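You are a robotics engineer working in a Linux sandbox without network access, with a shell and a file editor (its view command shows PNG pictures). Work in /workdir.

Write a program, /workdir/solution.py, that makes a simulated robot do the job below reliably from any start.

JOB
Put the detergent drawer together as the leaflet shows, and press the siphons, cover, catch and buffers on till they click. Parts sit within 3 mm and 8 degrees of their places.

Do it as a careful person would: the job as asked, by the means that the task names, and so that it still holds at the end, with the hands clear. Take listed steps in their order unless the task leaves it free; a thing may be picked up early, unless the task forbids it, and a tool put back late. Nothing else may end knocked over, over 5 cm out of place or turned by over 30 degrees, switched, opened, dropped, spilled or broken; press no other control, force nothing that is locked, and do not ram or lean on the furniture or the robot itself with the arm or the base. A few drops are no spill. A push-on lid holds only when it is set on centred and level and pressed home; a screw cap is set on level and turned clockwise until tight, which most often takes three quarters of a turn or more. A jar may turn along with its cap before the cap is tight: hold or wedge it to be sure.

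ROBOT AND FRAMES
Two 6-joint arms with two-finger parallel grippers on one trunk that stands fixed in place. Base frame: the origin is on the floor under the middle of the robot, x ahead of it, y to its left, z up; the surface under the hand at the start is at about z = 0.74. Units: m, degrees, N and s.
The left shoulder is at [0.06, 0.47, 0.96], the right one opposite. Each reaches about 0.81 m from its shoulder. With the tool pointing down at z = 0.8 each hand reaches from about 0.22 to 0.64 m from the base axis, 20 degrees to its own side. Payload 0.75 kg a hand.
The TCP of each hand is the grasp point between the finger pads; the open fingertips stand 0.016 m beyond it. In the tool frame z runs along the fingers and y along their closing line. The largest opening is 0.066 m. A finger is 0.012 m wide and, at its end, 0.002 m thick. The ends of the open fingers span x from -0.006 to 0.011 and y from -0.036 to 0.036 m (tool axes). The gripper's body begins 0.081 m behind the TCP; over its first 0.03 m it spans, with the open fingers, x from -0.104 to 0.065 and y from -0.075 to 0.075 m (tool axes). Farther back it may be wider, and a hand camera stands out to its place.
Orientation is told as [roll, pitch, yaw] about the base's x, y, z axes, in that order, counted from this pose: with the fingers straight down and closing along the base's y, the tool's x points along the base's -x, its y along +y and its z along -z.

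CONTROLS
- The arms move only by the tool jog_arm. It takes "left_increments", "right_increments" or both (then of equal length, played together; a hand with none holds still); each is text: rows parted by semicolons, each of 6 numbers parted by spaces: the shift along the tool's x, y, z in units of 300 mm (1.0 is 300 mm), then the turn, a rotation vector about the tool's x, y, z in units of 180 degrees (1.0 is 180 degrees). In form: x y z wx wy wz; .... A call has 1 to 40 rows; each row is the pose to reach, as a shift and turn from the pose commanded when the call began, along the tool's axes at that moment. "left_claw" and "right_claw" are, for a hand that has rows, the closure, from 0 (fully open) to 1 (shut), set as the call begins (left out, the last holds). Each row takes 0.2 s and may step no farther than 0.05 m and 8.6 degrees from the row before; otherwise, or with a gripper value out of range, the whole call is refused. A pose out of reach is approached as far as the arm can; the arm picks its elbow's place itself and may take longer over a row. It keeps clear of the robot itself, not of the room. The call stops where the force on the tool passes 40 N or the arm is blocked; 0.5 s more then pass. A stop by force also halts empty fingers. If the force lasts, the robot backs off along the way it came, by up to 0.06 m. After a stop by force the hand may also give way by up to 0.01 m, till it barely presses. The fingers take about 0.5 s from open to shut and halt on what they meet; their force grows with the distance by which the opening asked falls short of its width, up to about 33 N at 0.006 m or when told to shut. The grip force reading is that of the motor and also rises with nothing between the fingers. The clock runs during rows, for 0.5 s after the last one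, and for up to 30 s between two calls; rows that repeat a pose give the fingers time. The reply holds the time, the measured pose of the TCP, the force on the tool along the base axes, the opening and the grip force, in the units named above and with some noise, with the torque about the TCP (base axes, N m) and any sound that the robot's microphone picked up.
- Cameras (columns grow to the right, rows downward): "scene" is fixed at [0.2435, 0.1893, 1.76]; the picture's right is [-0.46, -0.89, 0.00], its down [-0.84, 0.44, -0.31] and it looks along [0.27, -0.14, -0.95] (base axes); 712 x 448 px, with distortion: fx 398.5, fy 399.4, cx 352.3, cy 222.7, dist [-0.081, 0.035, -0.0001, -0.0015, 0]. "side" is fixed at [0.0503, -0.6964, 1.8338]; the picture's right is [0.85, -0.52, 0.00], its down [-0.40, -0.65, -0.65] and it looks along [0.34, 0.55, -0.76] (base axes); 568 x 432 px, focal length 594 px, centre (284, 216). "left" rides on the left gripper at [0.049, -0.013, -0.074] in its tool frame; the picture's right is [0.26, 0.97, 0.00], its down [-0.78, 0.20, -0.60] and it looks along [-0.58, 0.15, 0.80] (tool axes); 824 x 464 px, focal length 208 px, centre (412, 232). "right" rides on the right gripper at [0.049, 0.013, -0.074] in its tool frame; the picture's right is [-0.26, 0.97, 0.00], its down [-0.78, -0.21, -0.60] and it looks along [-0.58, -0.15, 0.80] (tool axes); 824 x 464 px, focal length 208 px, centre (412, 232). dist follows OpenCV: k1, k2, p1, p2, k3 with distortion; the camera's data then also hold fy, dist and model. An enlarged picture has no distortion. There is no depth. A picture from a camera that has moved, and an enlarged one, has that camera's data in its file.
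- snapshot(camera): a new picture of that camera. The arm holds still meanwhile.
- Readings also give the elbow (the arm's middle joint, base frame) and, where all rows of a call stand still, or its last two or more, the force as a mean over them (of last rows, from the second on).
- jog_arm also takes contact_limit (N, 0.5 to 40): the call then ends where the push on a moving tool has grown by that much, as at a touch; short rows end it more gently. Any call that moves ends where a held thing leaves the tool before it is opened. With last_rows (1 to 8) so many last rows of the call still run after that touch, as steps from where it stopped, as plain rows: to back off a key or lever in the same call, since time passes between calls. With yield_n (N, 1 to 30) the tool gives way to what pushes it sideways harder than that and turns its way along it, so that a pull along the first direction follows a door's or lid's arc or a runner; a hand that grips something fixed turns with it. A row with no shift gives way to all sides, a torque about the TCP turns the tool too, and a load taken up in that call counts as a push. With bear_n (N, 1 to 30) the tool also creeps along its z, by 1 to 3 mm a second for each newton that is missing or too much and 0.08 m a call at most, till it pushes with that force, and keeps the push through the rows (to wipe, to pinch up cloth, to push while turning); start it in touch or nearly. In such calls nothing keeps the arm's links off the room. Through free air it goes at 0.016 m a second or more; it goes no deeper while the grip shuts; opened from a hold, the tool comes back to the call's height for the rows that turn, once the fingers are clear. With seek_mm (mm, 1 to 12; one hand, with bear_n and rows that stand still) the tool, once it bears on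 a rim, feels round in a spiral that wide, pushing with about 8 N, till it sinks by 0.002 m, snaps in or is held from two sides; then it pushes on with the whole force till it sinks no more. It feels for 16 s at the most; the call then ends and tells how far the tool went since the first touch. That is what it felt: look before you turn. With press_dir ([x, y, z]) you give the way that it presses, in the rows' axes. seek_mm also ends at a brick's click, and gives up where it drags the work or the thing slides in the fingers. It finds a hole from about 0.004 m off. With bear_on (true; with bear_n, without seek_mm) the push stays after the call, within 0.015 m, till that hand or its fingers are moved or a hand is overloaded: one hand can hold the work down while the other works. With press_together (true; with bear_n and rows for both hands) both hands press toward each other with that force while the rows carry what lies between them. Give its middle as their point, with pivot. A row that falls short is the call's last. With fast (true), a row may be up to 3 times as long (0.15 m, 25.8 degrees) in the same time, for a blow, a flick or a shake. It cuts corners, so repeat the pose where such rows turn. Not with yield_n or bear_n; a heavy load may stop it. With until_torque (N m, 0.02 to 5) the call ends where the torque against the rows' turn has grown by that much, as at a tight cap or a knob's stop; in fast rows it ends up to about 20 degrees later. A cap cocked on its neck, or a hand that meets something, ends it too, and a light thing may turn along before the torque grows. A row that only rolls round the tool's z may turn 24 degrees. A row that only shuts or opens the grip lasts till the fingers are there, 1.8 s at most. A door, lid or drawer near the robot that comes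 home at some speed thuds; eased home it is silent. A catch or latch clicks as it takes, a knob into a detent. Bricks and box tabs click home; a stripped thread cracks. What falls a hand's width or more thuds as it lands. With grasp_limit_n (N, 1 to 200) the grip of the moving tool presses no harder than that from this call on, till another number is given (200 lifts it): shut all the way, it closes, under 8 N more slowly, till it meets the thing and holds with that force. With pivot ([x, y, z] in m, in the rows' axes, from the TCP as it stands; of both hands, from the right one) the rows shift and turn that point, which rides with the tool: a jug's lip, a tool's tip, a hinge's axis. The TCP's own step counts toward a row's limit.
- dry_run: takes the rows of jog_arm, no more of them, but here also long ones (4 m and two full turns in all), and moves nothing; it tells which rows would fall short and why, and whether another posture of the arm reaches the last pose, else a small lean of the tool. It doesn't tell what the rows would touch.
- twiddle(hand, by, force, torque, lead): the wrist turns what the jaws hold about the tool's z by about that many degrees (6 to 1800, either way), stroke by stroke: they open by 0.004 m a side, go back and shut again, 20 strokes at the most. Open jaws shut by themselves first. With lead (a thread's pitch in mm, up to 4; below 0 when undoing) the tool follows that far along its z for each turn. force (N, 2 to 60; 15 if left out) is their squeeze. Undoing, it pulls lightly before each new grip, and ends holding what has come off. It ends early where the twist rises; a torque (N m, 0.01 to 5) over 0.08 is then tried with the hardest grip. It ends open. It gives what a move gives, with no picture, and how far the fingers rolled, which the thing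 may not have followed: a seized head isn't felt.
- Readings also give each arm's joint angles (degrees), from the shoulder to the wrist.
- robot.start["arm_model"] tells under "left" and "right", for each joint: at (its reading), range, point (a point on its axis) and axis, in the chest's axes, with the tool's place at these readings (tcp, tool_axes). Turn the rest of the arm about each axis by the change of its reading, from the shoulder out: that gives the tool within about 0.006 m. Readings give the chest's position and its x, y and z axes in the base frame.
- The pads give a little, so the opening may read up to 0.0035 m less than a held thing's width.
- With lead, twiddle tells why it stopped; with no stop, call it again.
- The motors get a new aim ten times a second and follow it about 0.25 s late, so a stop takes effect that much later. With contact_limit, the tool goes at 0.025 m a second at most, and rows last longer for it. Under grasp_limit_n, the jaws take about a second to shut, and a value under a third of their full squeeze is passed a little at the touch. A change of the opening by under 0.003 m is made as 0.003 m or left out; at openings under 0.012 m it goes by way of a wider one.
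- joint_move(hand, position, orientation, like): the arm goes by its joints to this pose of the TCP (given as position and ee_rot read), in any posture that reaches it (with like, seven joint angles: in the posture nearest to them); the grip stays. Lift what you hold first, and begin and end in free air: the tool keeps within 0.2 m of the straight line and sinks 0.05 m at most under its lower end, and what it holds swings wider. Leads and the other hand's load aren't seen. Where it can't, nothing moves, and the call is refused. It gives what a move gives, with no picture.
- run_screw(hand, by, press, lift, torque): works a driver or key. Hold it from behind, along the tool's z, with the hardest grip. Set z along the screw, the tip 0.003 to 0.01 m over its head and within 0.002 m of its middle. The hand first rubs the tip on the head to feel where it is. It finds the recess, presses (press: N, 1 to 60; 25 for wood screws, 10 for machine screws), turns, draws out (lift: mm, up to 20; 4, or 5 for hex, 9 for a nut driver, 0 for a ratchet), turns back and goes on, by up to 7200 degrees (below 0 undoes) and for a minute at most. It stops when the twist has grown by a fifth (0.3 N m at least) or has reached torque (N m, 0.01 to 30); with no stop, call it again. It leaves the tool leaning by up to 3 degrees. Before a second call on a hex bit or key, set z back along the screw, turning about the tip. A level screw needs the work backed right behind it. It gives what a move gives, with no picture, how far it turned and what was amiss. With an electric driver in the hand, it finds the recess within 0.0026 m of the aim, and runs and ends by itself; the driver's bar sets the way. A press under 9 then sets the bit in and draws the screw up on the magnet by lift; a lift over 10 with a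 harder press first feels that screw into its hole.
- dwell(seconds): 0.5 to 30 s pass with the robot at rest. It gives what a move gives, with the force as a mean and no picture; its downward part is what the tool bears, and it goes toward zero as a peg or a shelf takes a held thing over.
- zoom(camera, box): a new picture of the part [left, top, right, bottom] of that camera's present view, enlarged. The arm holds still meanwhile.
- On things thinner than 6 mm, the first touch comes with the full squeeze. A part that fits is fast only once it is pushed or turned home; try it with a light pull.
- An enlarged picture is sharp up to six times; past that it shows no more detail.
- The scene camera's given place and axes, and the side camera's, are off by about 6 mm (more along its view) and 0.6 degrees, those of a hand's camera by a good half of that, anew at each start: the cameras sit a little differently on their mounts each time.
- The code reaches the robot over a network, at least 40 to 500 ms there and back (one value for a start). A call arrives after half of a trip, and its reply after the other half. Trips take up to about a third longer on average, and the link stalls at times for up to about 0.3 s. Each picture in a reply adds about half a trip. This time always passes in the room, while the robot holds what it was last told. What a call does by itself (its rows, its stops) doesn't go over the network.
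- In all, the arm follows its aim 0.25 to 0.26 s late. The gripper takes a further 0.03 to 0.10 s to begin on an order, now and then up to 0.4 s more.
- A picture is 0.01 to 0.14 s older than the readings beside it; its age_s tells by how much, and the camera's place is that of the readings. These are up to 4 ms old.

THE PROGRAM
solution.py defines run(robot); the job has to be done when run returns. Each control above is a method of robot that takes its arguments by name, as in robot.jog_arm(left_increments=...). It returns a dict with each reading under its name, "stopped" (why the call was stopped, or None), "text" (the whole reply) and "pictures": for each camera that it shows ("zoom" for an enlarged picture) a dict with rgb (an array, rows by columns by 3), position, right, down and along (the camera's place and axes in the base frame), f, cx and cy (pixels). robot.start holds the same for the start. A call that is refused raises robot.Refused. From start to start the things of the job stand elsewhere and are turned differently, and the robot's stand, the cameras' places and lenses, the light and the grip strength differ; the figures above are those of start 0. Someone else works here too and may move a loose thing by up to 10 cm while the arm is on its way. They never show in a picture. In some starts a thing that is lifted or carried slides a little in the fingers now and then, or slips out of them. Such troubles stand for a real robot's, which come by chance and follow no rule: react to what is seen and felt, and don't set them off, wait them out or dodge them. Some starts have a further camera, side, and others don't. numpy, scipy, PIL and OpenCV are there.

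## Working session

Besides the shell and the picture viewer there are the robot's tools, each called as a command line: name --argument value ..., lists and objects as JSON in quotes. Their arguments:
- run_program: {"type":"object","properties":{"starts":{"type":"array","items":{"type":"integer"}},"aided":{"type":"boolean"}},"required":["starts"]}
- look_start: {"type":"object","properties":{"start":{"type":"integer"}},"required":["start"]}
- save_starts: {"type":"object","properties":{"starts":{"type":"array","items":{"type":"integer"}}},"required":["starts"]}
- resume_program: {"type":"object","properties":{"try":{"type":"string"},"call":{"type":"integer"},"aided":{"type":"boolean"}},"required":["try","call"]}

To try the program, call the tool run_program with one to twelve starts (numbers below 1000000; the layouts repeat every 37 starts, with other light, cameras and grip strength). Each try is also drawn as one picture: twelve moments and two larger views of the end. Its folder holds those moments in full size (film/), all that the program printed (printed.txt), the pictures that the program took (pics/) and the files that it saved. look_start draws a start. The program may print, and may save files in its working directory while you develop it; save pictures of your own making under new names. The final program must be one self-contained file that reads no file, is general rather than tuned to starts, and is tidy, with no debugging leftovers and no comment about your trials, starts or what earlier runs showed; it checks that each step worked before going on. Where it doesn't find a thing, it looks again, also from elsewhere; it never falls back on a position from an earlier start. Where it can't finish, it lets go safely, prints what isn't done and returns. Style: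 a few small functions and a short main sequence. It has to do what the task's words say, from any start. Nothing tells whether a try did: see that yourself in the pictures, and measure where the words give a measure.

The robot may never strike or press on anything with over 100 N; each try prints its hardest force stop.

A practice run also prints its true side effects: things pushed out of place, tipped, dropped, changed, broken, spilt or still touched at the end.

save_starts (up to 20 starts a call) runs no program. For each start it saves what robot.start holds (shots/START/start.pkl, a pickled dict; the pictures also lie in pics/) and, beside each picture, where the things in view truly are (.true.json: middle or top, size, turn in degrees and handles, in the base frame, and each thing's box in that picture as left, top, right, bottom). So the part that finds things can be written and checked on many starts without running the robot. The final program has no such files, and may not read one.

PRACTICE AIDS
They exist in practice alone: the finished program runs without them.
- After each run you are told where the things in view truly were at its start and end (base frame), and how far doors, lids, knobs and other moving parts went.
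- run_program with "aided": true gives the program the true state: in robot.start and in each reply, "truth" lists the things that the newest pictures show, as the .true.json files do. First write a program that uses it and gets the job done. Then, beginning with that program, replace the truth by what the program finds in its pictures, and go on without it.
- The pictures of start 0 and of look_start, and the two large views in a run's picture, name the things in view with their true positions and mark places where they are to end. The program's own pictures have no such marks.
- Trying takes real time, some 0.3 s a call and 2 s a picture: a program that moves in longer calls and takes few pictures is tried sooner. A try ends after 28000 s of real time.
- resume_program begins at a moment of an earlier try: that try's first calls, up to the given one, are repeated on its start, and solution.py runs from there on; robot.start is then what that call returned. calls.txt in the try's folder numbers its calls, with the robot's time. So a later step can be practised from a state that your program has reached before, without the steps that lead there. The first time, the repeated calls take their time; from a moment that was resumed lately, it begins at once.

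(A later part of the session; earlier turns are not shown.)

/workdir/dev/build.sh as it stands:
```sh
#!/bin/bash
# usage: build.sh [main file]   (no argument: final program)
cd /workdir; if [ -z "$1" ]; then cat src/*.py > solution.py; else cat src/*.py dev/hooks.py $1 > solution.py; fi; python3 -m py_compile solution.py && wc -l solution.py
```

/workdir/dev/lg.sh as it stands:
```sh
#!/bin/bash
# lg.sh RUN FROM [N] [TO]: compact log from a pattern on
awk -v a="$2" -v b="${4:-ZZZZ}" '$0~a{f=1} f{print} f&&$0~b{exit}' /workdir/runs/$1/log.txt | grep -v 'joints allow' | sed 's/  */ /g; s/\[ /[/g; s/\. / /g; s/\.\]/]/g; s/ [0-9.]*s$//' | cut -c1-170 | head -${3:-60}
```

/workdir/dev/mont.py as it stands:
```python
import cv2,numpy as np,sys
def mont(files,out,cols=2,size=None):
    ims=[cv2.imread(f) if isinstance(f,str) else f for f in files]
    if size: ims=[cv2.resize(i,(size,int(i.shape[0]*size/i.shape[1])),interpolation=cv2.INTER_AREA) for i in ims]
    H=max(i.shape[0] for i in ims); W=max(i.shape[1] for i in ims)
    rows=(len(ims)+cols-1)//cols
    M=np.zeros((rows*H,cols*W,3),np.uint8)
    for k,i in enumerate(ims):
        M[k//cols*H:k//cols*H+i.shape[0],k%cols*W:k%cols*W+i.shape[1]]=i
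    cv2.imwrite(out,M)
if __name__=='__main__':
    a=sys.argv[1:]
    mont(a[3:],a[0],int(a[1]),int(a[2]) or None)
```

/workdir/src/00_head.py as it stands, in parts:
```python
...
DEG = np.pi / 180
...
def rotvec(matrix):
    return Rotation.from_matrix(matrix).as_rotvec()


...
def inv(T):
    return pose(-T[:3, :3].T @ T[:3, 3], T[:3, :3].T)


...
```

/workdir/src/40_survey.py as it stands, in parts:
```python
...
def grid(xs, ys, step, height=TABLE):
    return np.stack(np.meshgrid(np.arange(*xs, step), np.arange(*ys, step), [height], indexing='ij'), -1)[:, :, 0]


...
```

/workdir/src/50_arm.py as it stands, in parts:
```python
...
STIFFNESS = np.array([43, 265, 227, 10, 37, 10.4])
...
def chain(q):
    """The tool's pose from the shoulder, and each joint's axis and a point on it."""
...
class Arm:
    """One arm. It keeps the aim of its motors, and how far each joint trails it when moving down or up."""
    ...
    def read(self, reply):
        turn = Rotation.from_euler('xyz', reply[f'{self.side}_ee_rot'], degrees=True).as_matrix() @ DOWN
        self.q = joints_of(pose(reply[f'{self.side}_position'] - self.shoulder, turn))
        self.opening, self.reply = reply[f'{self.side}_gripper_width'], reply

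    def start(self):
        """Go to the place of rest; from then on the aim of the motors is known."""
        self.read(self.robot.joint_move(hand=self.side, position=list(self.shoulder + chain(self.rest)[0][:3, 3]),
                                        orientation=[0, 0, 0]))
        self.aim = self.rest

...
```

```bash
cd /workdir; cat src/60_plan*; dev/lg.sh 018_start3 "CHECKPOINT drag" 110
```

```text
# ---------------------------------------------------------------- room for the hands

def skin(solids, spacing):
    """Points all over the solids' faces."""
    points = []
    for solid in solids:
        for a, b, c in solid.corners[ConvexHull(solid.corners).simplices]:
            count = int(max(np.linalg.norm([b - a, c - a, c - b], axis=1)) / spacing) + 1
            i, j = np.triu_indices(count + 1)
            points.append(a + np.outer(i, b - a) / count + np.outer(count - j, c - a) / count)
    points = np.concatenate(points)
    return points[np.unique(np.rint(points / spacing * 1.5), axis=0, return_index=True)[1]]


FINGER = np.r_[skin(fingers(0)[1:], 2.5 * MM), skin(knuckles(0)[1:], 6 * MM)]
PALM = skin([box((-42, 25), (-81, 81), (-106, -69), BLACK), box((33, 67), (-31, 31), (-95, -62), BLACK),
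             box((-45, 45), (-50, 50), (-190, -100), BLACK),
             Solid([(x, y, z) for x, z in ((-60, -118), (-107, -89), (-122, -125), (-74, -147)) for y in (-32, 32)], BLACK)], 10 * MM)


def hand_points(opening):
    finger = FINGER + opening / 2 * Y
    return np.r_[finger, finger * [1, -1, 1], PALM]


class Relief:
    """The height of what stands on the table, each thing grown sideways by the margin."""
    STEP, FIRST, SIZE = MM, np.array([0.1, -0.75]), np.array([950, 1500])

    def __init__(self, things, margin):
        heights = np.full(self.SIZE, TABLE, np.float32)
        for solids, T in things:
            for solid in solids:
                cells = (apply(T, solid.corners)[:, :2] - self.FIRST) / self.STEP
                low, high = np.clip([cells.min(0), cells.max(0) + 2], 0, self.SIZE).astype(int)
                x, y = (self.FIRST[k] + self.STEP * np.arange(low[k], high[k]) for k in (0, 1))
                normals = solid.planes[:, :3] @ T[:3, :3].T
                room = normals @ T[:3, 3] - solid.planes[:, 3] + 0.5 * self.STEP * np.hypot(*normals.T[:2])
                levels = (room - x[:, None, None] * normals[:, 0] - y[:, None] * normals[:, 1]) / (normals[:, 2] + 1e-9)
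                upward = normals[:, 2] + 1e-9 > 0
                top, bottom = levels[..., upward].min(-1), levels[..., ~upward].max(-1)
                window = heights[low[0]:high[0], low[1]:high[1]]
                np.maximum(window, np.where(top > bottom, top, 0), out=window, casting='unsafe')
        size = 2 * round(margin / self.STEP) + 1
        self.heights = cv2.dilate(heights, cv2.getStructuringElement(cv2.MORPH_ELLIPSE, (size, size)))

    def headroom(self, T, points):
        """How far the points, at the pose T, are above everything."""
        points = apply(T, points)
        i, j = np.clip(np.rint((points[:, :2] - self.FIRST) / self.STEP).astype(int), 0, self.SIZE - 1).T
        return (points[:, 2] - self.heights[i, j]).min()


def reaches(q):
    return (q > LIMITS[0]).all() and (q < LIMITS[1]).all()


def travel(arm, world, goal):
    """Swing the arm to the joint angles of the goal, arching over whatever is in the way."""
    relief = Relief(world.others(arm.held), 12 * MM)
    points = hand_points(arm.opening)
    if arm.held:
        points = np.r_[points, apply(arm.grip, skin(arm.held.solids, 8 * MM))]
    ends = [relief.headroom(arm.model.tool(q), points) for q in (arm.q, goal)]
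    for arch in np.radians([0, 4, 8, 14, 22, 32, 45]):
        def way(t):
            return arm.q + (goal - arm.q) * t + arch * np.sin(np.pi * t) ** 0.7 * np.array([0, -1, 1, 0, 0, 0])

        fine = np.linspace(0, 1 - 1e-9, 60)
        tools = [arm.model.tool(way(t)) for t in fine]
        wanted = np.minimum(0.025, np.minimum(ends[0] + 0.1 * fine, ends[1] + 0.1 * (1 - fine)) - 0.004)
        if all(relief.headroom(T, points) > least for T, least in zip(tools, wanted)):
            steps = np.array([gap(b, a) for a, b in zip(tools, tools[1:])])
            rows = np.maximum(np.linalg.norm(steps[:, :3], axis=1) / 0.036, np.linalg.norm(steps[:, 3:], axis=1) / (6.5 * DEG))
            done = np.r_[0, np.cumsum(rows + 1e-9)]
            pace = np.r_[0.2, 0.5, 0.8, np.ones(int(done[-1])), 0.8, 0.5, 0.25, 0.1]
            return arm.follow(np.array([way(t) for t in np.interp(np.cumsum(pace) / pace.sum() * done[-1], done, fine)]))
    raise Trouble(f'the {arm.side} arm finds no free way')


# ---------------------------------------------------------------- choosing grasps

PINCH = np.array([2.5, 0, 8]) * MM
CLEAR = TABLE + 0.08
Plan = collections.namedtuple('Plan', 'cost arm grasp width start end')


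def grasps(part):
    """Poses of the tool on the part, each with the width between the fingers and a cost."""
    for rank, (x, y, z, yaw, width) in enumerate(part.grips):
        for flip, lean in itertools.product((-90, 90), range(-48, 49, 4)):
            turn = about_z((yaw + flip) * DEG) @ about_y(lean * DEG) @ DOWN
            yield pose(np.array([x, y, z]) * MM - turn @ PINCH, turn), width * MM, abs(lean) / 10 + 0.5 * rank


def alike(part, T):
    """The poses in which the part looks as it does at T."""
    count = part.turns or 24
    return [T @ pose(rotation=about_z(2 * np.pi * k / count)) for k in range(count)]


def opening_for(width, spare):
    return max(width + spare, 0.0135)


def raised(T, points):
    """T lifted till its points are clear of everything on the table."""
    return shifted(T, max(CLEAR - apply(T, points)[:, 2].min(), 0.03) * Z)


def strain(arm, relief, tool, points, rise):
    """How awkward it is to bring the tool straight down from rise above its pose; inf if it cannot be done."""
    q = arm.model.joints(tool, 1)
    if not reaches(q) or not reaches(arm.model.joints(shifted(tool, rise * Z), 1)):
        return np.inf
    if relief.headroom(tool, points) < 0.001:
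        return np.inf
    _, shoulder, elbow, roll, pitch, twist = np.degrees(q)
    return (max(42 - elbow, 0) + max(shoulder - 62, 0) + max(25 - pitch, 0)) / 6 + abs(roll) / 60 + (twist / 110) ** 2


def plan_move(arms, world, part, start, end, early=0):
    """The easiest way for one of the arms to take the part at start and let it go early above end, or None."""
    here, there = (Relief(world.others(part) + [(part.solids, T)], 2 * MM) for T in (start, shifted(end, early * Z)))
    plans = []
    for arm, (grasp, width, cost) in itertools.product(arms, grasps(part)):
        ends = []
        for relief, poses, spare, lift in ((here, alike(part, start)[:1 if part.turns else None], 0.012, 0),
                                           (there, alike(part, end), 0.007, early)):
            points = hand_points(opening_for(width, spare))
            ends.append(min(((strain(arm, relief, shifted(T @ grasp, lift * Z), points, CLEAR - T[2, 3] - lift), T) for T in poses),
                            key=lambda pair: pair[0]))
            if ends[-1][0] == np.inf:
                break
        else:
            plans.append(Plan(cost + ends[0][0] + ends[1][0], arm, grasp, width, ends[0][1], ends[1][1]))
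    return min(plans, key=lambda plan: plan.cost, default=None)
 205 CHECKPOINT drag call 81
 205 PLAN far divider left cost 1.7 lean 0 [2.5 0 46 ] 0.004
 210 move l 21 q [-25 42 70 1 68 -16] err [-1.2 1.1 -0 ] dq [0.01 -0.11 0.21 0.12 0.18 -0.17] 
 211 fit 56 fit s0.76 n184 [0.8 0.2 2.6] [-0.2 -0 0 ]
 211 fit 57 fit s0.77 n172 [-0.2 -0.1 0.6] [-0.1 0 0 ]
 214 move l 3 q [-25 44 71 1 64 -16] err [-0.2 -1.8 1.3] dq [-0.11 0.04 -0.35 -0.2 0.38 -0.15] 
 215 move l 2 q [-25 45 72 1 62 -16] err [0 -0.4 0.8] dq [0.02 0.01 -0.19 -0.19 0.25 0.07] 
 220 move l 6 q [-25 39 68 0 72 -16] err [-1.9 0.7 -12.3] dq [-0.03 1.37 -0.05 0.02 -0.07 -0.04] F [14.6, -6.9, -3.8]
 221 fit 58 fit s0.77 n136 [-0.2 -0.1 -0 ] [0.4 0.2 0.2]
 228 move l 22 q [-51 55 38 2 85 -141] err [1.5 1.4 -3 ] dq [0.21 0.56 -0.53 -0.03 0.32 0.27] 
 229 fit 59 fit s0.73 n202 [0.3 1 0.5] [0 -0.5 -0 ]
 229 fit 60 fit s0.73 n203 [0 0 0.1] [0 -0.1 -0 ]
 232 move l 2 q [-51 55 42 2 81 -142] err [-1.2 2.7 -10.3] dq [-0.02 0.73 0.56 0.27 -0.3 -0.4 ] 
 233 fit 61 fit s0.65 n64 [-0.2 0.3 -0.2] [0.5 0.2 0.3]
 234 fit 62 fit s0.74 n211 [-0.6 0.3 -0.1] [0.1 -0.1 0 ]
 234 fit 63 fit s0.74 n214 [0 0 0] [0 -0 0]
 239 move l 1 q [-51 54 45 2 79 -141] err [-0.8 -0.2 -7.1] dq [-0.07 0.62 0.15 -0.02 -0.47 -0.19] 
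 241 move l 1 q [-51 54 45 2 79 -141] err [-0.7 0.7 -5.3] dq [-0.02 0.55 -0.06 0.01 0.02 0.07] 
 244 move l 1 q [-51 54 45 2 79 -141] err [-0.4 -0.1 -0.3] dq [-0.04 -0.03 0.11 -0 -0.07 0.05] 
 249 move l 4 q [-51 55 45 2 77 -141] err [2.3 -0.4 7.3] dq [0.17 -0.41 -0.59 -0.05 0.5 0.57] F [-9.4, 13.1, -0.2]
 249 tap [-0.84 -2.79 43.2 ] depth 0.8
 251 move l 1 q [-51 54 44 2 80 -141] err [-0.7 -0.8 3.4] dq [-0.11 -0.44 0.19 0.03 -0.02 -0.12] F [-6.0, 8.1, -3.0]
 252 fit 64 fit s0.65 n68 [0 -0.3 0.6] [-1 0 -0.6]
 254 fit 65 fit s0.73 n204 [-3.5 -0.1 -0.8] [-0 -0.1 1.2]
 254 fit 66 fit s0.73 n204 [-0 0 -0] [-0 -0 0]
 257 move l 1 q [-52 54 45 3 79 -144] err [-0.7 -2.2 7.8] dq [-0.12 -0.54 -0.46 -0.19 0.51 0.26] 
 260 move l 1 q [-52 54 45 3 79 -144] err [-0.2 0.7 -3.7] dq [0.03 0.3 0.12 -0 -0.16 0.04] 
 263 move l 1 q [-52 54 45 3 79 -144] err [0.1 -0.1 1.1] dq [0.02 0.03 -0.28 -0.04 0.29 0.06] 
 267 move l 5 q [-52 55 45 3 78 -144] err [0.6 -0.5 0.6] dq [0.03 0.11 -0.33 -0.02 0.12 0.14] F [9.0, -11.0, 0.1]
 267 tap [-0.62 -0.66 36.59] depth 7.4
 272 move l 7 q [-52 58 46 3 74 -144] err [0.4 -1.4 5.1] dq [-0.04 -0.66 0.3 -0.05 -0.23 0.11] F [11.1, -14.4, 3.1]
 272 lowered [1.39 -2.35 3.19 -0.57 -0.36 -0.25]
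 280 move l 4 q [-52 55 44 3 78 -144] err [-0.5 0.7 -0.2] dq [0.02 -0.11 0.24 -0.03 0.01 -0.12] 
 280 CHECKPOINT far divider call 111
 280 PLAN near divider left cost 0.2 lean 0 [2.5 0 46 ] 0.004
 288 move l 22 q [-20 39 74 1 66 -11] err [1.1 -0.8 2.7] dq [-0.01 -0.33 0.06 -0.1 -0.25 0.07] 
 289 fit 67 fit s0.73 n204 [1.3 0.7 3 ] [-0.3 -0.1 0.2]
 289 fit 68 fit s0.74 n192 [3.4 -0.6 1 ] [-0 0 0]
 292 move l 3 q [-20 42 74 1 63 -11] err [-0.2 -0.5 2.7] dq [-0.15 -0.3 0 0.26 0.23 -0.04] 
 294 move l 2 q [-20 44 75 1 61 -11] err [1.3 -0.4 1.6] dq [0.07 0.07 -0.49 -0.2 0.37 0.07] 
 296 move l 1 q [-20 44 75 1 61 -11] err [0.2 -0.2 0.6] dq [0.05 -0.09 0.06 -0.17 -0.1 0.03] 
 303 move l 6 q [-20 38 71 0 70 -11] err [-2 1 -4.5] dq [0.04 0.15 0.63 -0.02 -0.38 -0.16] F [-1.7, 0.4, -3.9]
 304 fit 69 fit s0.75 n134 [0.2 -0.2 -0.2] [0.3 -0.3 0.1]
 313 move l 19 q [-55 47 53 3 78 33] err [-1.6 1.9 -2.9] dq [-0 -0.11 0.77 -0.06 -0.21 0.15] 
 314 fit 70 fit s0.73 n215 [0.7 -3.2 1 ] [0 0.3 -0.2]
 315 fit 71 fit s0.73 n215 [-0 -0 0.1] [-0 0.1 -0 ]
 319 move l 2 q [-55 49 53 2 76 33] err [0 -0.1 -1 ] dq [-0.04 -0.03 0.25 0.09 -0.36 -0.12] 
 320 fit 72 fit s0.39 n40 [0.2 -0.1 -0.3] [0.1 -0.1 0.1]
 321 fit 73 fit s0.74 n231 [0.1 0.1 -0.2] [0.1 0 0 ]
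 322 fit 74 fit s0.74 n233 [-0 0 -0] [0 0 0]
 324 move l 1 q [-55 50 53 2 76 33] err [0.3 0.8 -0.6] dq [0.12 -0.12 0.34 -0.15 -0.26 0.07] 
 326 move l 1 q [-55 50 53 2 76 33] err [1.4 0 0.1] dq [0.06 0.09 -0.2 0.16 -0.01 -0.15] 
 328 move l 1 q [-55 50 53 2 76 33] err [0.4 0.2 0 ] dq [0.03 0.07 -0.14 0.04 0.14 0.16] 
 331 move l 5 q [-55 51 54 2 74 33] err [-0.4 0.5 -1.3] dq [-0 0.25 -0.24 -0.01 0.34 0.02] F [0.5, -2.2, -0.6]
 331 tap [-0.75 -0.57 34.77] depth 9.2
 335 move l 7 q [-55 54 55 2 70 33] err [2.1 -8.6 24.8] dq [-0.37 -1.87 -1.25 0.14 0.98 -0.03] F [-9.0, 12.6, 16.9]
 335 lowered [2.64 -9.24 22.72 -1.39 -1.12 -0.36]
 340 move l 3 q [-55 50 52 2 75 33] err [0.1 -0.8 0.4] dq [-0.02 -0.03 -0.02 -0.04 -0.18 -0.08] 
 340 CHECKPOINT near divider call 134
 341 PLAN green gate right cost 3.8 lean -20 [-0 0.39 66.87] 0.02
 347 move l 27 q [24 -31 121 0 90 24] err [-1.8 -1.3 4.4] dq [-0.16 -1.41 0.08 0.02 -0.1 -0.06] 
 358 move r 25 q [30 60 37 -14 68 41] err [-0.3 0.8 -2.6] dq [0.09 0.73 -1.01 0.01 0.69 0.04] 
 359 fit 75 fit s0.61 n72 [0.5 0.9 2.2] [-0.4 -0.6 -0.5]
 359 fit 76 fit s0.62 n72 [0 -0 0.1] [-0.1 -0.1 0 ]
 361 move r 1 q [30 60 38 -15 65 43] err [-2.5 -2.9 -7.6] dq [-0.14 0.21 0.88 0.07 -0.2 -0.04] 
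 362 move r 1 q [30 60 38 -15 65 43] err [-1.3 -0.9 -4.1] dq [-0 0.37 -0.05 0.01 0.27 0.13] 
 364 move r 1 q [30 60 38 -15 65 43] err [-1.5 -0.2 -5.5] dq [-0.02 0.26 0.44 0.21 -0.31 -0.16] 
 365 move r 1 q [30 60 38 -15 65 43] err [-0.7 0 -0.9] dq [-0.02 0.19 -0.3 0.23 0.39 -0.35] 
 368 move r 2 q [30 61 39 -15 63 43] err [1.8 0.3 6.3] dq [-0.01 -0.61 0.15 -0.21 -0.21 0.2 ] 
 369 move r 1 q [30 61 39 -15 63 43] err [-2 -0.1 -3.4] dq [0.01 0.12 0.3 0.29 0.06 0.09] 
 371 move r 1 q [30 61 39 -15 63 43] err [-1.4 -0.7 -2.4] dq [0.01 0.14 0.09 -0 0.23 0.19] 
 372 move r 1 q [30 61 39 -15 63 43] err [1.1 0.4 3.3] dq [-0 0.17 -0.98 0.05 0.75 -0.28] 
 373 move r 1 q [30 61 39 -15 63 43] err [1.3 1.4 2.3] dq [0.04 0.12 -0.61 0.05 0.14 0.21] 
 379 move r 7 q [30 58 30 -14 74 40] err [-2.1 0.1 -2.4] dq [0.05 -0.31 0.96 0.15 -0.27 -0.15] F [-12.1, -7.7, -2.6]
 380 fit 77 fit s0.57 n95 [-1.1 -0.1 -2 ] [-0.4 -0 -0.1]
 390 move r 22 q [53 34 75 13 55 -43] err [-2.1 -2.1 -6.4] dq [0.09 0.32 0.55 -0.17 -0.1 0.13] 
 392 fit 78 fit s0.70 n199 [2.4 -2.4 -1.2] [-0.4 -0.3 0.1]
 392 fit 79 fit s0.70 n198 [0 0 -0.1] [-0 -0 0]
 396 move r 2 q [53 36 77 13 52 -44] err [-3.2 4 4.7] dq [0.5 -0.44 -0.03 0.08 -0.21 -0.14] 
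 397 fit 80 fit s0.59 n168 [0 0.2 0 ] [0.2 -0.1 -0.1]
 399 fit 81 fit s0.74 n208 [-3.6 -1.4 0.1] [0 0.1 1.9]
 399 fit 82 fit s0.74 n212 [-0.1 -0.1 0 ] [0 0 0.1]
 403 move r 1 q [53 36 78 14 52 -47] err [-3.2 4.4 4.1] dq [0.51 -0.37 -0.02 0.21 -0.34 -0.21] 
 407 move r 1 q [53 36 78 14 52 -47] err [1 -0.6 -1.2] dq [-0.16 0.15 0.01 0.18 -0.09 -0.28] 
 412 move r 1 q [53 36 78 14 52 -47] err [0.2 -0.7 0 ] dq [0.05 -0.19 0.33 -0.32 -0.35 0.24] 
 415 move r 1 q [53 36 78 14 52 -47] err [-2.1 -2.6 -2.1] dq [-0.03 -0.22 0.77 0.17 -0.1 -0.14] 
 422 move r 1 q [53 36 78 14 52 -47] err [-1.9 -2.5 -3.4] dq [-0.03 0.03 0.53 0.08 0.08 -0.36] 
 432 move r 4 q [53 37 78 14 50 -47] err [-1.6 0.3 -1.1] dq [0.13 0.12 -0.03 0.03 0.18 0.42] F [1.6, 4.0, -0.9]
 432 tap [2.05 -0.22 34.92] depth 9.1
 441 move r 7 q [53 41 79 15 46 -49] err [1.7 2.4 2.4] dq [0.01 0.06 -0.55 -0.02 0.04 0.42] F [5.3, 7.7, -2.1]
 441 lowered [-0.14 2.87 0.3 0.17 0.2 -0.59]
 451 move r 3 q [53 38 78 14 50 -47] err [1.1 -2.1 -2.1] dq [-0.15 0.06 0.26 -0.23 -0.18 0.14] 
 451 CHECKPOINT green gate call 168
 451 PLAN yellow baffle right cost 5.9 lean -36 [-0 2.68 66.44] 0.02
 459 move r 22 q [30 60 41 -27 51 49] err [0.3 -5.8 -5.8] dq [-0.44 0.28 0.36 -0 0.01 0.28] 
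 459 fit 83 fit s0.31 n49 [-9.2 0.3 1.3] [-0.1 -0.5 3.8]
 460 fit 84 fit s0.34 n48 [0.3 0 -0 ] [0 -0.2 -0.2]
 460 Traceback (most recent call last):
 File "solution.py", line 1304, in run
 assemble(arms, world, part); checkpoint(part.name, robot, world, scene, arms)
 ~~~~~~~~^^^^^^^^^^^^^^^^^^^
 File "solution.py", line 1229, in assemble
 carry(arms, world, plan, part)
 ~~~~~^^^^^^^^^^^^^^^^^^^^^^^^^
 File "solution.py", line 1175, in carry
 pick(plan.arm, world, part, plan)
 ~~~~^^^^^^^^^^^^^^^^^^^^^^^^^^^^^
 File "solution.py", line 1084, in pick
 take_hold(arm, world, part, plan)
 ~~~~~~~~~^^^^^^^^^^^^^^^^^^^^^^^^
```

```bash
cd /workdir; python3 -c "
import pickle
s=pickle.load(open('shots/3/start.pkl','rb'))
for k,v in s.items():
    if k not in ('pictures','arm_model','text'): print(k,v)
"; ls runs/010_start* runs/012_start* | head -30; cat dev/e4.py; cat dev/all.py
```

```text
stopped None
time_s 0.0
left_position [0.333, 0.118, 1.0131]
left_ee_rot [0.7, 0.5, -0.2]
left_force [0.0, 0.4, -0.3]
left_ft_torque [0.01, -0.04, 0.0]
left_gripper_width 0.066
left_grip_force 0.1
left_joint angles [52.2, 17.9, 0.0, 74.9, 0.0, 88.2, 52.0]
left_elbow [0.1508, 0.3521, 1.2271]
right_position [0.3085, -0.172, 1.0718]
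right_ee_rot [-0.6, 0.5, 0.2]
right_force [0.3, 0.6, -0.1]
right_ft_torque [0.01, -0.01, 0.02]
right_gripper_width 0.066
right_grip_force 0.0
right_joint angles [50.1, 6.2, 0.0, 80.0, 0.1, 94.6, 49.9]
right_elbow [0.119, -0.4001, 1.2519]
chest position [0.0001, 0.0001, 0.9601]
chest axes [[1.0, -0.0002, 0.0], [0.0002, 1.0, 0.0], [0.0, 0.0, 1.0]]
runs/010_start1:
calls.txt
film
film.png
out.pkl
pics
printed.txt
solution.py

runs/012_start1:
calls.txt
film
film.png
out.pkl
pics
printed.txt
solution.py
def run(robot):
    out={}; s='left'
    robot.joint_move(hand='right',position=[0.22,-0.55,1.05],orientation=[0,0,0])
    C=robot.start['pictures']['scene']; eye=np.array(C['position'])
    P=np.array([0.6,0.23,1.12]); d=(P-eye)/np.linalg.norm(P-eye)
    z=np.array([0.9,-0.4,0]); z-=d*(z@d); z/=np.linalg.norm(z); w=np.cross(z,d)
    A=Arm(robot,s); qa=q0=ik(s,A.p,A.R)
    for name,x in (('py',w),('px',d),('my',-w),('mx',-d)):
        Q=np.c_[x,np.cross(z,x),z]
        q=ik(s,P,Q); q[3]+=np.pi; q[4]*=-1; q[5]=(q[5]+2*np.pi)%(2*np.pi)-np.pi; print(name,np.degrees(q).round(0))
        path=[fk(s,qa+(q-qa)*k/30) for k in range(1,31)]; qa=q
        rows=[np.r_[A.R.T@(p-A.p)/0.3,Rot.from_matrix(A.R.T@Rk).as_rotvec(degrees=True)/180] for p,Rk in path]
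        for p,Rk in path: A.go(p,Rk)
        r=robot.dwell(seconds=1)
        for j,back in enumerate((0.03,0.11)):
            u,v=proj(C,P-back*z)[0]; W=120 if j==0 else 220
            out[f'{name}{j}']=dict(pic=zoom(robot,'scene',[u-W/2,v-W*.315,u+W/2,v+W*.315],f'{name}{j}'),r={k:v for k,v in r.items() if k!='pictures'})
    for k in range(1,31): A.go(*fk(s,qa+(q0-qa)*k/30))
    for s,P in (('left',[0.4,0.42,0.85]),('right',[0.35,-0.5,0.85])):
        r=robot.joint_move(hand=s,position=P,orientation=[0,0,0])
        for c in (0,0.25,0.5,0.75,0.9,1):
            r=robot.jog_arm(**{s+'_increments':'0 0 0 0 0 0;0 0 0 0 0 0;0 0 0 0 0 0;0 0 0 0 0 0',s+'_claw':c}); print(c,r[s+'_gripper_width'],r[s+'_grip_force'])
            out[f'{s}{c}']=dict(pic=robot.snapshot(camera=s)['pictures'][s],z=zoom(robot,s,[412-130,232-70,412+130,232+76],f'{s}{c}'),r={k:v for k,v in r.items() if k!='pictures'})
    pickle.dump(out,open('out.pkl','wb'))
import glob,pickle,sys,time,json
for f in sorted(glob.glob('/workdir/src/*.py')): exec(compile(open(f).read(),f,'exec'))
sys.path.insert(0,'/workdir/dev')
from mont import mont
np.set_printoptions(precision=2,suppress=True,linewidth=200)
TN={'drawer':'detergent drawer','far divider':'long divider','near divider':'long divider','green gate':'liquid gate','yellow baffle':'prewash baffle','cover':'softener cover','sieve':'powder sieve','far buffer':'rubber buffer','near buffer':'rubber buffer','catch':'release catch','front':'drawer front'}
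def truth(s): return json.load(open(f'/workdir/shots/{s}/pics/000_scene.true.json'))['things']
def true_gap(L,thing,T):
    c=apply(T,(thing.corners.min(0)+thing.corners.max(0))/2)
    M=[t for t in L if t['name']==TN.get(thing.name,thing.name)]
    if not M: return None
    t=min(M,key=lambda t:np.linalg.norm(t['centre']-c)); span=360/(thing.turns or 1e9)
    return np.r_[(c-t['centre'])*1e3,(yaw_of(T)/DEG-t['yaw']+span/2)%span-span/2]
def overlay(view,solids,T,others=(),veil=(),k=1,spacing=3,crop=None,im=None):
    if im is None: im=cv2.resize(view.rgb.astype(np.uint8)[:,:,::-1],None,fx=k,fy=k,interpolation=cv2.INTER_CUBIC)
    e=Edges(view,solids,T,list(others),list(veil),4,spacing)
    if e.count:
        w,t=e.matches(T,1.0)
        for p,tt in zip(e.pixels,t):
            q=(p+0.5)*k-0.5
            cv2.circle(im,(int(q[0]*16),int(q[1]*16)),10,(0,200,0) if tt>0.3 else (0,0,255),-1,cv2.LINE_AA,4)
    if crop is not None: im=im[crop[1]*k:crop[3]*k,crop[0]*k:crop[2]*k]
    return im
```

```bash
cd /workdir; cat > dev/id1.py <<'EOF'
def run(robot):
    rng = np.random.default_rng(1); out = []
    arms = [Arm(robot, s) for s in ('left', 'right')]
    for a in arms: a.start()
    def both(seqs, tag):
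        kw = {}
        for a, seq in zip(arms, seqs):
            back = inv(chain(a.aim)[0]); steps = [back @ chain(q)[0] for q in seq]
            kw[a.side + '_increments'] = ';'.join(' '.join(f'{v:.7f}' for v in (*T[:3, 3] / 0.3, *rotvec(T[:3, :3]) / np.pi)) for T in steps)
        r = robot.jog_arm(**kw)
        for a, seq in zip(arms, seqs): a.read(r); a.aim = seq[-1]
        out.append(dict(tag=tag, seqs=[np.array(s) for s in seqs], q=[a.q for a in arms], r={k: v for k, v in r.items() if k not in ('pictures', 'text')}))
        if r['stopped']: print(r['stopped'])
    band = np.radians([0.25, 0.9, 0.33, 0.2, 0.15, 0.15]); mid = np.radians([0, 1.1, 0.33, 0, 0, 0])
    for P in ([[5, 47, 42, 3, 80, -30], [-5, 28, 78, -12, 60, 20]], [[5, 38, 56, 10, 72, 30], [-5, 50, 36, -14, 70, 40]]):
        P = np.radians(P)
        both([list(np.linspace(a.aim, p, 21)[1:]) for a, p in zip(arms, P)], 'go')
        for k in range(8): both([[a.aim] for a in arms], 'noop')
        for k in range(36):
            n = rng.integers(1, 6)
            both([[np.clip(a.q - mid + (band + 0.5 * DEG) * rng.uniform(-1, 1, 6), p - 3 * DEG, p + 2 * DEG)] * n for a, p in zip(arms, P)], 'rand')
        for k in range(8):
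            goal = [p + rng.uniform(-0.5, 0.5, 6) * DEG for p in P]
            both([[g - mid + (-1) ** i * band * (1.5 - i / 14) * [1, 1, -1, 1, -1, 1] for i in range(16)] + [g - mid] for g in goal], 'dither')
            both([[a.aim] * 3 for a in arms], 'noop')
    pickle.dump(out, open('out.pkl', 'wb'))
EOF
dev/build.sh dev/id1.py
```

```text
1311 solution.py
```

run_program --starts '[3,4]'

```text
start 3: the program ran to its end; ended at 209 s after 124 calls; force stops 0; side effects: none; picture: runs/019_start3/film.png
truly, at the start (base frame, m): long divider middle [0.541, 0.298, 0.768], turned -8.0 degrees; long divider middle [0.535, 0.251, 0.768], turned -8.0 degrees; liquid gate middle [0.641, -0.191, 0.776], turned -94.0 degrees; prewash baffle middle [0.689, -0.195, 0.776], turned -94.0 degrees; powder sieve middle [0.641, -0.336, 0.771], turned -112.0 degrees; drawer front middle [0.612, 0.414, 0.77], turned -81.0 degrees; blue siphon middle [0.556, -0.182, 0.76], turned -110.0 degrees; pink siphon middle [0.593, -0.233, 0.76], turned -76.0 degrees; softener cover middle [0.557, -0.312, 0.749], turned -84.0 degrees; rubber buffer middle [0.462, -0.192, 0.748], turned -105.0 degrees; rubber buffer middle [0.458, -0.273, 0.748], turned -128.0 degrees; release catch middle [0.484, -0.319, 0.749], turned -68.0 degrees; detergent drawer middle [0.55, 0.018, 0.773], turned -90.0 degrees; divider holder middle [0.538, 0.277, 0.748], turned -98.0 degrees
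truly, at the end (base frame, m): long divider middle [0.541, 0.298, 0.768], turned -8.0 degrees; long divider middle [0.535, 0.251, 0.768], turned -8.0 degrees; liquid gate middle [0.641, -0.191, 0.776], turned -94.0 degrees; prewash baffle middle [0.689, -0.195, 0.776], turned -94.0 degrees; powder sieve middle [0.641, -0.336, 0.771], turned -112.0 degrees; drawer front middle [0.612, 0.414, 0.77], turned -81.0 degrees; blue siphon middle [0.556, -0.182, 0.76], turned -110.0 degrees; pink siphon middle [0.593, -0.233, 0.76], turned -76.0 degrees; softener cover middle [0.557, -0.312, 0.749], turned -84.0 degrees; rubber buffer middle [0.462, -0.192, 0.748], turned -105.0 degrees; rubber buffer middle [0.458, -0.273, 0.748], turned -128.0 degrees; release catch middle [0.484, -0.319, 0.749], turned -68.0 degrees; divider holder middle [0.538, 0.277, 0.748], turned -98.0 degrees; gate holder middle [0.665, -0.193, 0.748], turned -94.0 degrees

start 4: the program ran to its end; ended at 206 s after 124 calls; force stops 0; side effects: none; picture: runs/019_start4/film.png
truly, at the start (base frame, m): long divider middle [0.507, 0.186, 0.768], turned 12.0 degrees; long divider middle [0.517, 0.139, 0.768], turned 12.0 degrees; liquid gate middle [0.683, -0.29, 0.776], turned -57.0 degrees; prewash baffle middle [0.723, -0.264, 0.776], turned -57.0 degrees; powder sieve middle [0.685, -0.394, 0.771], turned -56.0 degrees; drawer front middle [0.466, 0.298, 0.77], turned -68.0 degrees; blue siphon middle [0.558, -0.293, 0.76], turned -81.0 degrees; pink siphon middle [0.445, -0.36, 0.76], turned -113.0 degrees; softener cover middle [0.605, -0.353, 0.749], turned -89.0 degrees; rubber buffer middle [0.386, -0.262, 0.748], turned -120.0 degrees; rubber buffer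 middle [0.532, -0.339, 0.748], turned -112.0 degrees; release catch middle [0.43, -0.407, 0.749], turned -101.0 degrees; divider holder middle [0.512, 0.165, 0.748], turned -78.0 degrees; detergent drawer middle [0.55, -0.082, 0.773], turned -90.0 degrees; gate holder middle [0.703, -0.277, 0.748], turned -57.0 degrees
truly, at the end (base frame, m): long divider middle [0.507, 0.186, 0.768], turned 12.0 degrees; long divider middle [0.517, 0.139, 0.768], turned 12.0 degrees; liquid gate middle [0.683, -0.29, 0.776], turned -57.0 degrees; prewash baffle middle [0.723, -0.264, 0.776], turned -57.0 degrees; powder sieve middle [0.685, -0.394, 0.771], turned -56.0 degrees; drawer front middle [0.466, 0.298, 0.77], turned -68.0 degrees; blue siphon middle [0.558, -0.293, 0.76], turned -81.0 degrees; pink siphon middle [0.445, -0.36, 0.76], turned -113.0 degrees; softener cover middle [0.605, -0.353, 0.749], turned -89.0 degrees; rubber buffer middle [0.386, -0.262, 0.748], turned -120.0 degrees; rubber buffer middle [0.532, -0.339, 0.748], turned -112.0 degrees; release catch middle [0.43, -0.407, 0.749], turned -101.0 degrees; gate holder middle [0.703, -0.277, 0.748], turned -57.0 degrees
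```

```bash
cd /workdir; cat > dev/i1.py <<'EOF'
exec(open('/workdir/dev/all.py').read())
def load(run):
    out=pickle.load(open(f'/workdir/runs/{run}/out.pkl','rb')); D=[[],[]]
    for o in out:
        for k,s in enumerate(('left','right')):
            r=o['r']; q=o['q'][k]; T,axes,pts=chain(q)
            tau=np.cross(axes,T[:3,3]-pts)@r[s+'_force']+axes@r[s+'_ft_torque']
            D[k].append(dict(tag=o['tag'],seq=o['seqs'][k],q=q,ja=np.delete(r[s+'_joint angles'],2),tau=tau,t=r['time_s'],el=r[s+'_elbow']))
    return D
if __name__=='__main__':
    D=load('019_start3')
    for k in (0,1):
        for d in D[k][:9]+D[k][45:61]:
            a=np.degrees(d['seq'][-1])
            print(d['tag'][:4],'%.1f'%d['t'],np.degrees(d['q'])-a,' | ',np.degrees(d['tau']/STIFFNESS))
        print(D[k][5]['ja'],np.degrees(D[k][5]['q']))
EOF
python3 dev/i1.py | sed 's/  */ /g'
```

```text
go 9.3 [ 0.08 -0.32 2.25 -0.09 -0.45 0.27] | [ 0.37 0.4 1.09 -0.39 5.94 -0.09]
noop 10.2 [ 0.09 -0.29 2.15 -0.07 -0.59 0.19] | [ 0.31 0.36 1.01 -0.42 5.47 -0.2 ]
noop 11.1 [ 0.09 -0.26 2.09 -0.07 -0.56 0.2 ] | [-0.46 0.31 0.94 -1.49 5.2 0.1 ]
noop 11.9 [ 0.09 -0.19 1.96 -0.07 -0.51 0.2 ] | [ 0.36 0.16 0.86 -0.6 5.26 0.04]
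noop 12.8 [ 0.09 -0.16 1.88 -0.07 -0.46 0.2 ] | [0.61 0.41 0.96 0.07 4.99 0. ]
noop 13.7 [ 0.07 -0.22 2.02 -0.01 -0.61 0.17] | [-0.31 0.17 0.74 -1.11 4.44 -0.04]
noop 14.5 [ 0.06 -0.16 1.91 -0.01 -0.57 0.16] | [0.84 0.28 0.85 0.46 4.78 0.16]
noop 15.4 [ 0.05 -0.12 1.85 -0.01 -0.54 0.16] | [0.67 0.18 0.73 0.2 4.34 0.08]
noop 16.2 [ 0.05 -0.09 1.78 -0.01 -0.51 0.16] | [-0.41 0.25 0.74 -1.4 4.08 0.02]
dith 65.2 [-0.01 1.8 0.42 0.03 0.09 0.02] | [ 0.06 -0.03 -0.52 -0.16 -3.39 0.11]
noop 66.5 [-0.01 1.8 0.36 0.03 0.15 0.02] | [-0.15 0.05 -0.4 -0.5 -2.9 -0.15]
dith 70.5 [-0.1 1.6 0.32 0.13 0.2 -0.17] | [ 0.69 0.16 0.07 0.72 -0.1 -0.3 ]
noop 71.8 [-0.06 1.57 0.33 0.03 0.16 -0.11] | [-0.25 0.11 0.02 -0.24 -0.23 -0.09]
dith 75.9 [ 0.11 1.73 -0.19 -0.11 0.32 0.07] | [ 1.05 -0.04 -0.26 2.05 -1.7 0.16]
noop 77.1 [ 0.11 1.73 -0.23 -0.11 0.36 0.07] | [ 0.93 0.07 -0.13 1.85 -1.3 0.2 ]
dith 81.2 [ 0. 1.37 0.85 0.03 -0.38 0.07] | [-0.63 -0.31 -0.87 -0.54 -4.47 -0.07]
noop 82.5 [ 0. 1.37 0.81 0.03 -0.34 0.07] | [-0.01 -0.31 -0.75 0.4 -3.63 -0.05]
dith 86.5 [ 0.04 1.42 0.35 -0.12 0.28 -0.03] | [ 0.23 0.23 0.02 -0.2 -0.7 -0.11]
noop 87.8 [ 0.04 1.42 0.31 -0.12 0.32 -0.03] | [ 0.06 0.12 -0.04 -0.42 -0.67 -0.06]
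dith 91.8 [ 0.04 1.79 0.58 0.08 0.05 -0.17] | [ 0.48 0.21 -0.17 0.21 -2.04 -0.13]
noop 93.1 [ 0.04 1.79 0.51 0.08 0.13 -0.16] | [ 1.24 0.32 -0.14 1.55 -2.25 -0.19]
dith 97.2 [-0.1 1.52 0.15 0.14 0.33 -0.35] | [-0.04 -0.32 -0.84 0.27 -4.35 0.09]
noop 98.4 [-0.1 1.45 0.33 0.14 0.23 -0.37] | [ 0.06 -0.4 -0.88 0.54 -4.22 0.07]
dith 102.5 [ 0.05 1.09 0.66 -0.11 -0.16 0.03] | [-0.66 0.11 0.15 -0.55 0.57 -0.09]
noop 103.8 [ 0.08 1.03 0.75 -0.2 -0.25 0.08] | [ 0.32 0.03 0.13 1.06 0.69 -0.01]
[-5.1 46.9 43.8 -2.9 79.6 29.7] [ 5.07 46.78 44.02 2.99 79.39 -29.83]
go 9.3 [-0.09 0.33 1.16 0.38 0.05 -0.2 ] | [-0.66 0.13 0.92 1.26 4.19 0.13]
noop 10.2 [-0.09 0.37 1.11 0.34 -0.03 -0.17] | [-0.55 0.11 0.92 1.32 4.23 0.15]
noop 11.1 [-0.1 0.37 1.1 0.35 -0.02 -0.19] | [-1.1 0.07 0.83 0.36 3.97 0.16]
noop 11.9 [-0.1 0.38 1.05 0.35 0.01 -0.19] | [-0.1 0.08 0.72 1.79 3.34 0.16]
noop 12.8 [-0.1 0.42 0.99 0.35 0.04 -0.2 ] | [-1. 0.07 0.73 0.45 3.5 0.21]
noop 13.7 [-0.08 0.4 1.03 0.31 -0.07 -0.15] | [-0.23 0.14 0.75 1.63 3.31 0.2 ]
noop 14.5 [-0.08 0.47 0.89 0.31 -0. -0.16] | [-0.73 0.05 0.63 0.87 2.98 0.36]
noop 15.4 [-0.08 0.48 0.85 0.32 0.03 -0.17] | [-0.16 0.07 0.63 1.36 2.95 0.35]
noop 16.2 [-0.08 0.5 0.82 0.32 0.04 -0.17] | [-0.63 0.05 0.6 0.63 2.87 0.09]
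dith 65.2 [-0.04 1.27 0.62 0.05 -0.1 0.18] | [ 0.42 -0.09 -0.73 0.07 -2.82 0.2 ]
noop 66.5 [-0.04 1.26 0.61 0.06 -0.09 0.17] | [ 0.09 0.07 -0.53 -0.07 -2.39 0.37]
dith 70.5 [ 0.02 1.36 0.67 0.04 -0.13 -0.01] | [-0.4 0.33 0.25 -0.28 -0.04 -0.12]
noop 71.8 [ 0.02 1.37 0.61 0.04 -0.08 -0.02] | [ 0.42 0.2 0.01 0.54 -0.57 0.02]
dith 75.9 [ 0.02 1.32 0.7 0.19 -0.19 -0.16] | [-0.4 0.42 0.67 0.89 1.78 0.11]
noop 77.1 [ 0.02 1.36 0.56 0.2 -0.09 -0.18] | [-0.73 0.47 0.66 0.45 1.64 0.05]
dith 81.2 [-0.02 1.29 0.44 0.19 -0.06 -0.07] | [ 0.75 -0.14 -0.89 -0.14 -3.44 0.16]
noop 82.5 [-0.02 1.25 0.51 0.18 -0.09 -0.07] | [ 0.94 -0.18 -0.89 -0.13 -3.33 0.04]
dith 86.5 [-0.07 1.45 0.41 0.02 0.37 0.15] | [-0.37 0.45 0.42 0.41 0.6 0.06]
noop 87.8 [-0.11 1.45 0.33 0.15 0.41 0.04] | [-0.45 0.36 0.35 0.61 0.6 0.15]
dith 91.8 [-0.06 0.98 0.32 0.24 0.21 -0.2 ] | [ 0.48 -0.15 -0.34 -0.46 -0.98 -0.31]
noop 93.1 [-0.05 0.98 0.32 0.24 0.21 -0.19] | [ 0.26 0.07 -0.18 -0.42 -0.84 -0.27]
dith 97.2 [-0.11 1.04 0.42 0.18 -0.06 0. ] | [-0.36 0.08 0.04 -0.57 -0.16 -0.12]
noop 98.4 [-0.11 1.04 0.4 0.18 -0.05 -0. ] | [-0.5 0.14 0.15 -0.15 0.18 0.05]
dith 102.5 [-0.02 1.02 0.38 0.19 0.18 0.03] | [-0.12 -0.07 -0.13 -0.58 -0.47 -0.13]
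noop 103.8 [-0.02 1.02 0.38 0.19 0.18 0.03] | [-0.39 -0.05 -0.16 -1.21 -0.61 -0.24]
[ -5.1 28.5 78.9 -11.7 60.1 19.8] [ -5.08 28.4 79.03 -11.69 59.93 19.85]
```

```bash
cd /workdir; cat > dev/i2.py <<'EOF'
exec(open('/workdir/dev/i1.py').read().split("if __name__")[0])
import matplotlib; matplotlib.use('Agg'); import matplotlib.pyplot as plt
D=load(sys.argv[1])
fig,ax=plt.subplots(4,6,figsize=(20,11))
for k in (0,1):
  for p in (0,1):
    S=D[k][61*p:61*p+61]
    u=np.degrees([S[i]['seq'][-1]-S[i-1]['q'] for i in range(9,45)]); dq=np.degrees([S[i]['q']-S[i-1]['q'] for i in range(9,45)])
    for j in range(6):
        a=ax[2*k+p,j]; a.scatter(u[:,j],dq[:,j],c=[len(S[i]['seq']) for i in range(9,45)],s=14); a.grid(); a.set_title('j%d q=%s'%(j,np.degrees(S[9]['q']).round()[1:3]))
plt.tight_layout(); plt.savefig('/tmp/a.png',dpi=75)
EOF
python3 dev/i2.py 019_start3
```

```text
Traceback (most recent call last):
  File "/workdir/dev/i2.py", line 2, in <module>
    import matplotlib; matplotlib.use('Agg'); import matplotlib.pyplot as plt
    ^^^^^^^^^^^^^^^^^
ModuleNotFoundError: No module named 'matplotlib'
```

```bash
cd /workdir; cat > dev/plot.py <<'EOF'
import numpy as np, cv2
COL=[(200,0,0),(0,150,0),(0,0,220),(0,160,200),(180,0,180),(90,90,90),(200,150,0)]
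def panel(series,title='',size=(250,210),lim=None):
    """series: list of (x,y,colour index or array[,line])"""
    W,H=size; im=np.full((H,W,3),255,np.uint8)
    xs=np.concatenate([np.asarray(s[0],float) for s in series]); ys=np.concatenate([np.asarray(s[1],float) for s in series])
    x0,x1,y0,y1=lim or (xs.min(),xs.max()+1e-9,ys.min(),ys.max()+1e-9)
    P=lambda x,y:(int(34+(x-x0)/(x1-x0)*(W-42)),int(H-16-(y-y0)/(y1-y0)*(H-34)))
    def ticks(a,b):
        s=10**np.floor(np.log10((b-a)/3)); s*=1 if (b-a)/s<7 else 2 if (b-a)/s<14 else 5
        return np.arange(np.ceil(a/s),np.floor(b/s)+1)*s
    for t in ticks(x0,x1): cv2.line(im,P(t,y0),P(t,y1),(150,)*3 if t==0 else (225,)*3); cv2.putText(im,'%.3g'%t,(P(t,y0)[0]-10,H-3),0,0.33,(0,0,0))
    for t in ticks(y0,y1): cv2.line(im,P(x0,t),P(x1,t),(150,)*3 if t==0 else (225,)*3); cv2.putText(im,'%.3g'%t,(1,P(x0,t)[1]+3),0,0.33,(0,0,0))
    for s in series:
        c=np.broadcast_to(s[2],len(s[0])); pts=[P(x,y) for x,y in zip(s[0],s[1])]
        for i,p in enumerate(pts):
            cv2.circle(im,p,2,COL[int(c[i])%7],-1)
            if len(s)>3 and i: cv2.line(im,pts[i-1],p,COL[int(c[i])%7])
    cv2.putText(im,title,(36,12),0,0.4,(0,0,0)); return im
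def sheet(rows,path='/tmp/a.png'): cv2.imwrite(path,np.vstack([np.hstack(r) for r in rows]))
EOF
cat > dev/i2.py <<'EOF'
exec(open('/workdir/dev/i1.py').read().split("if __name__")[0])
from plot import *
D=load(sys.argv[1]); R=[]
for k in (0,1):
  for p in (0,1):
    S=D[k][61*p:61*p+61]
    u=np.degrees([S[i]['seq'][-1]-S[i-1]['q'] for i in range(9,45)]); dq=np.degrees([S[i]['q']-S[i-1]['q'] for i in range(9,45)])
    R.append([panel([(u[:,j],dq[:,j],[len(S[i]['seq'])-1 for i in range(9,45)])],'j%d q=%s'%(j,np.degrees(S[9]['q']).round()[1:3])) for j in range(6)])
sheet(R)
EOF
python3 dev/i2.py 019_start3
```

```text
(no output)
```

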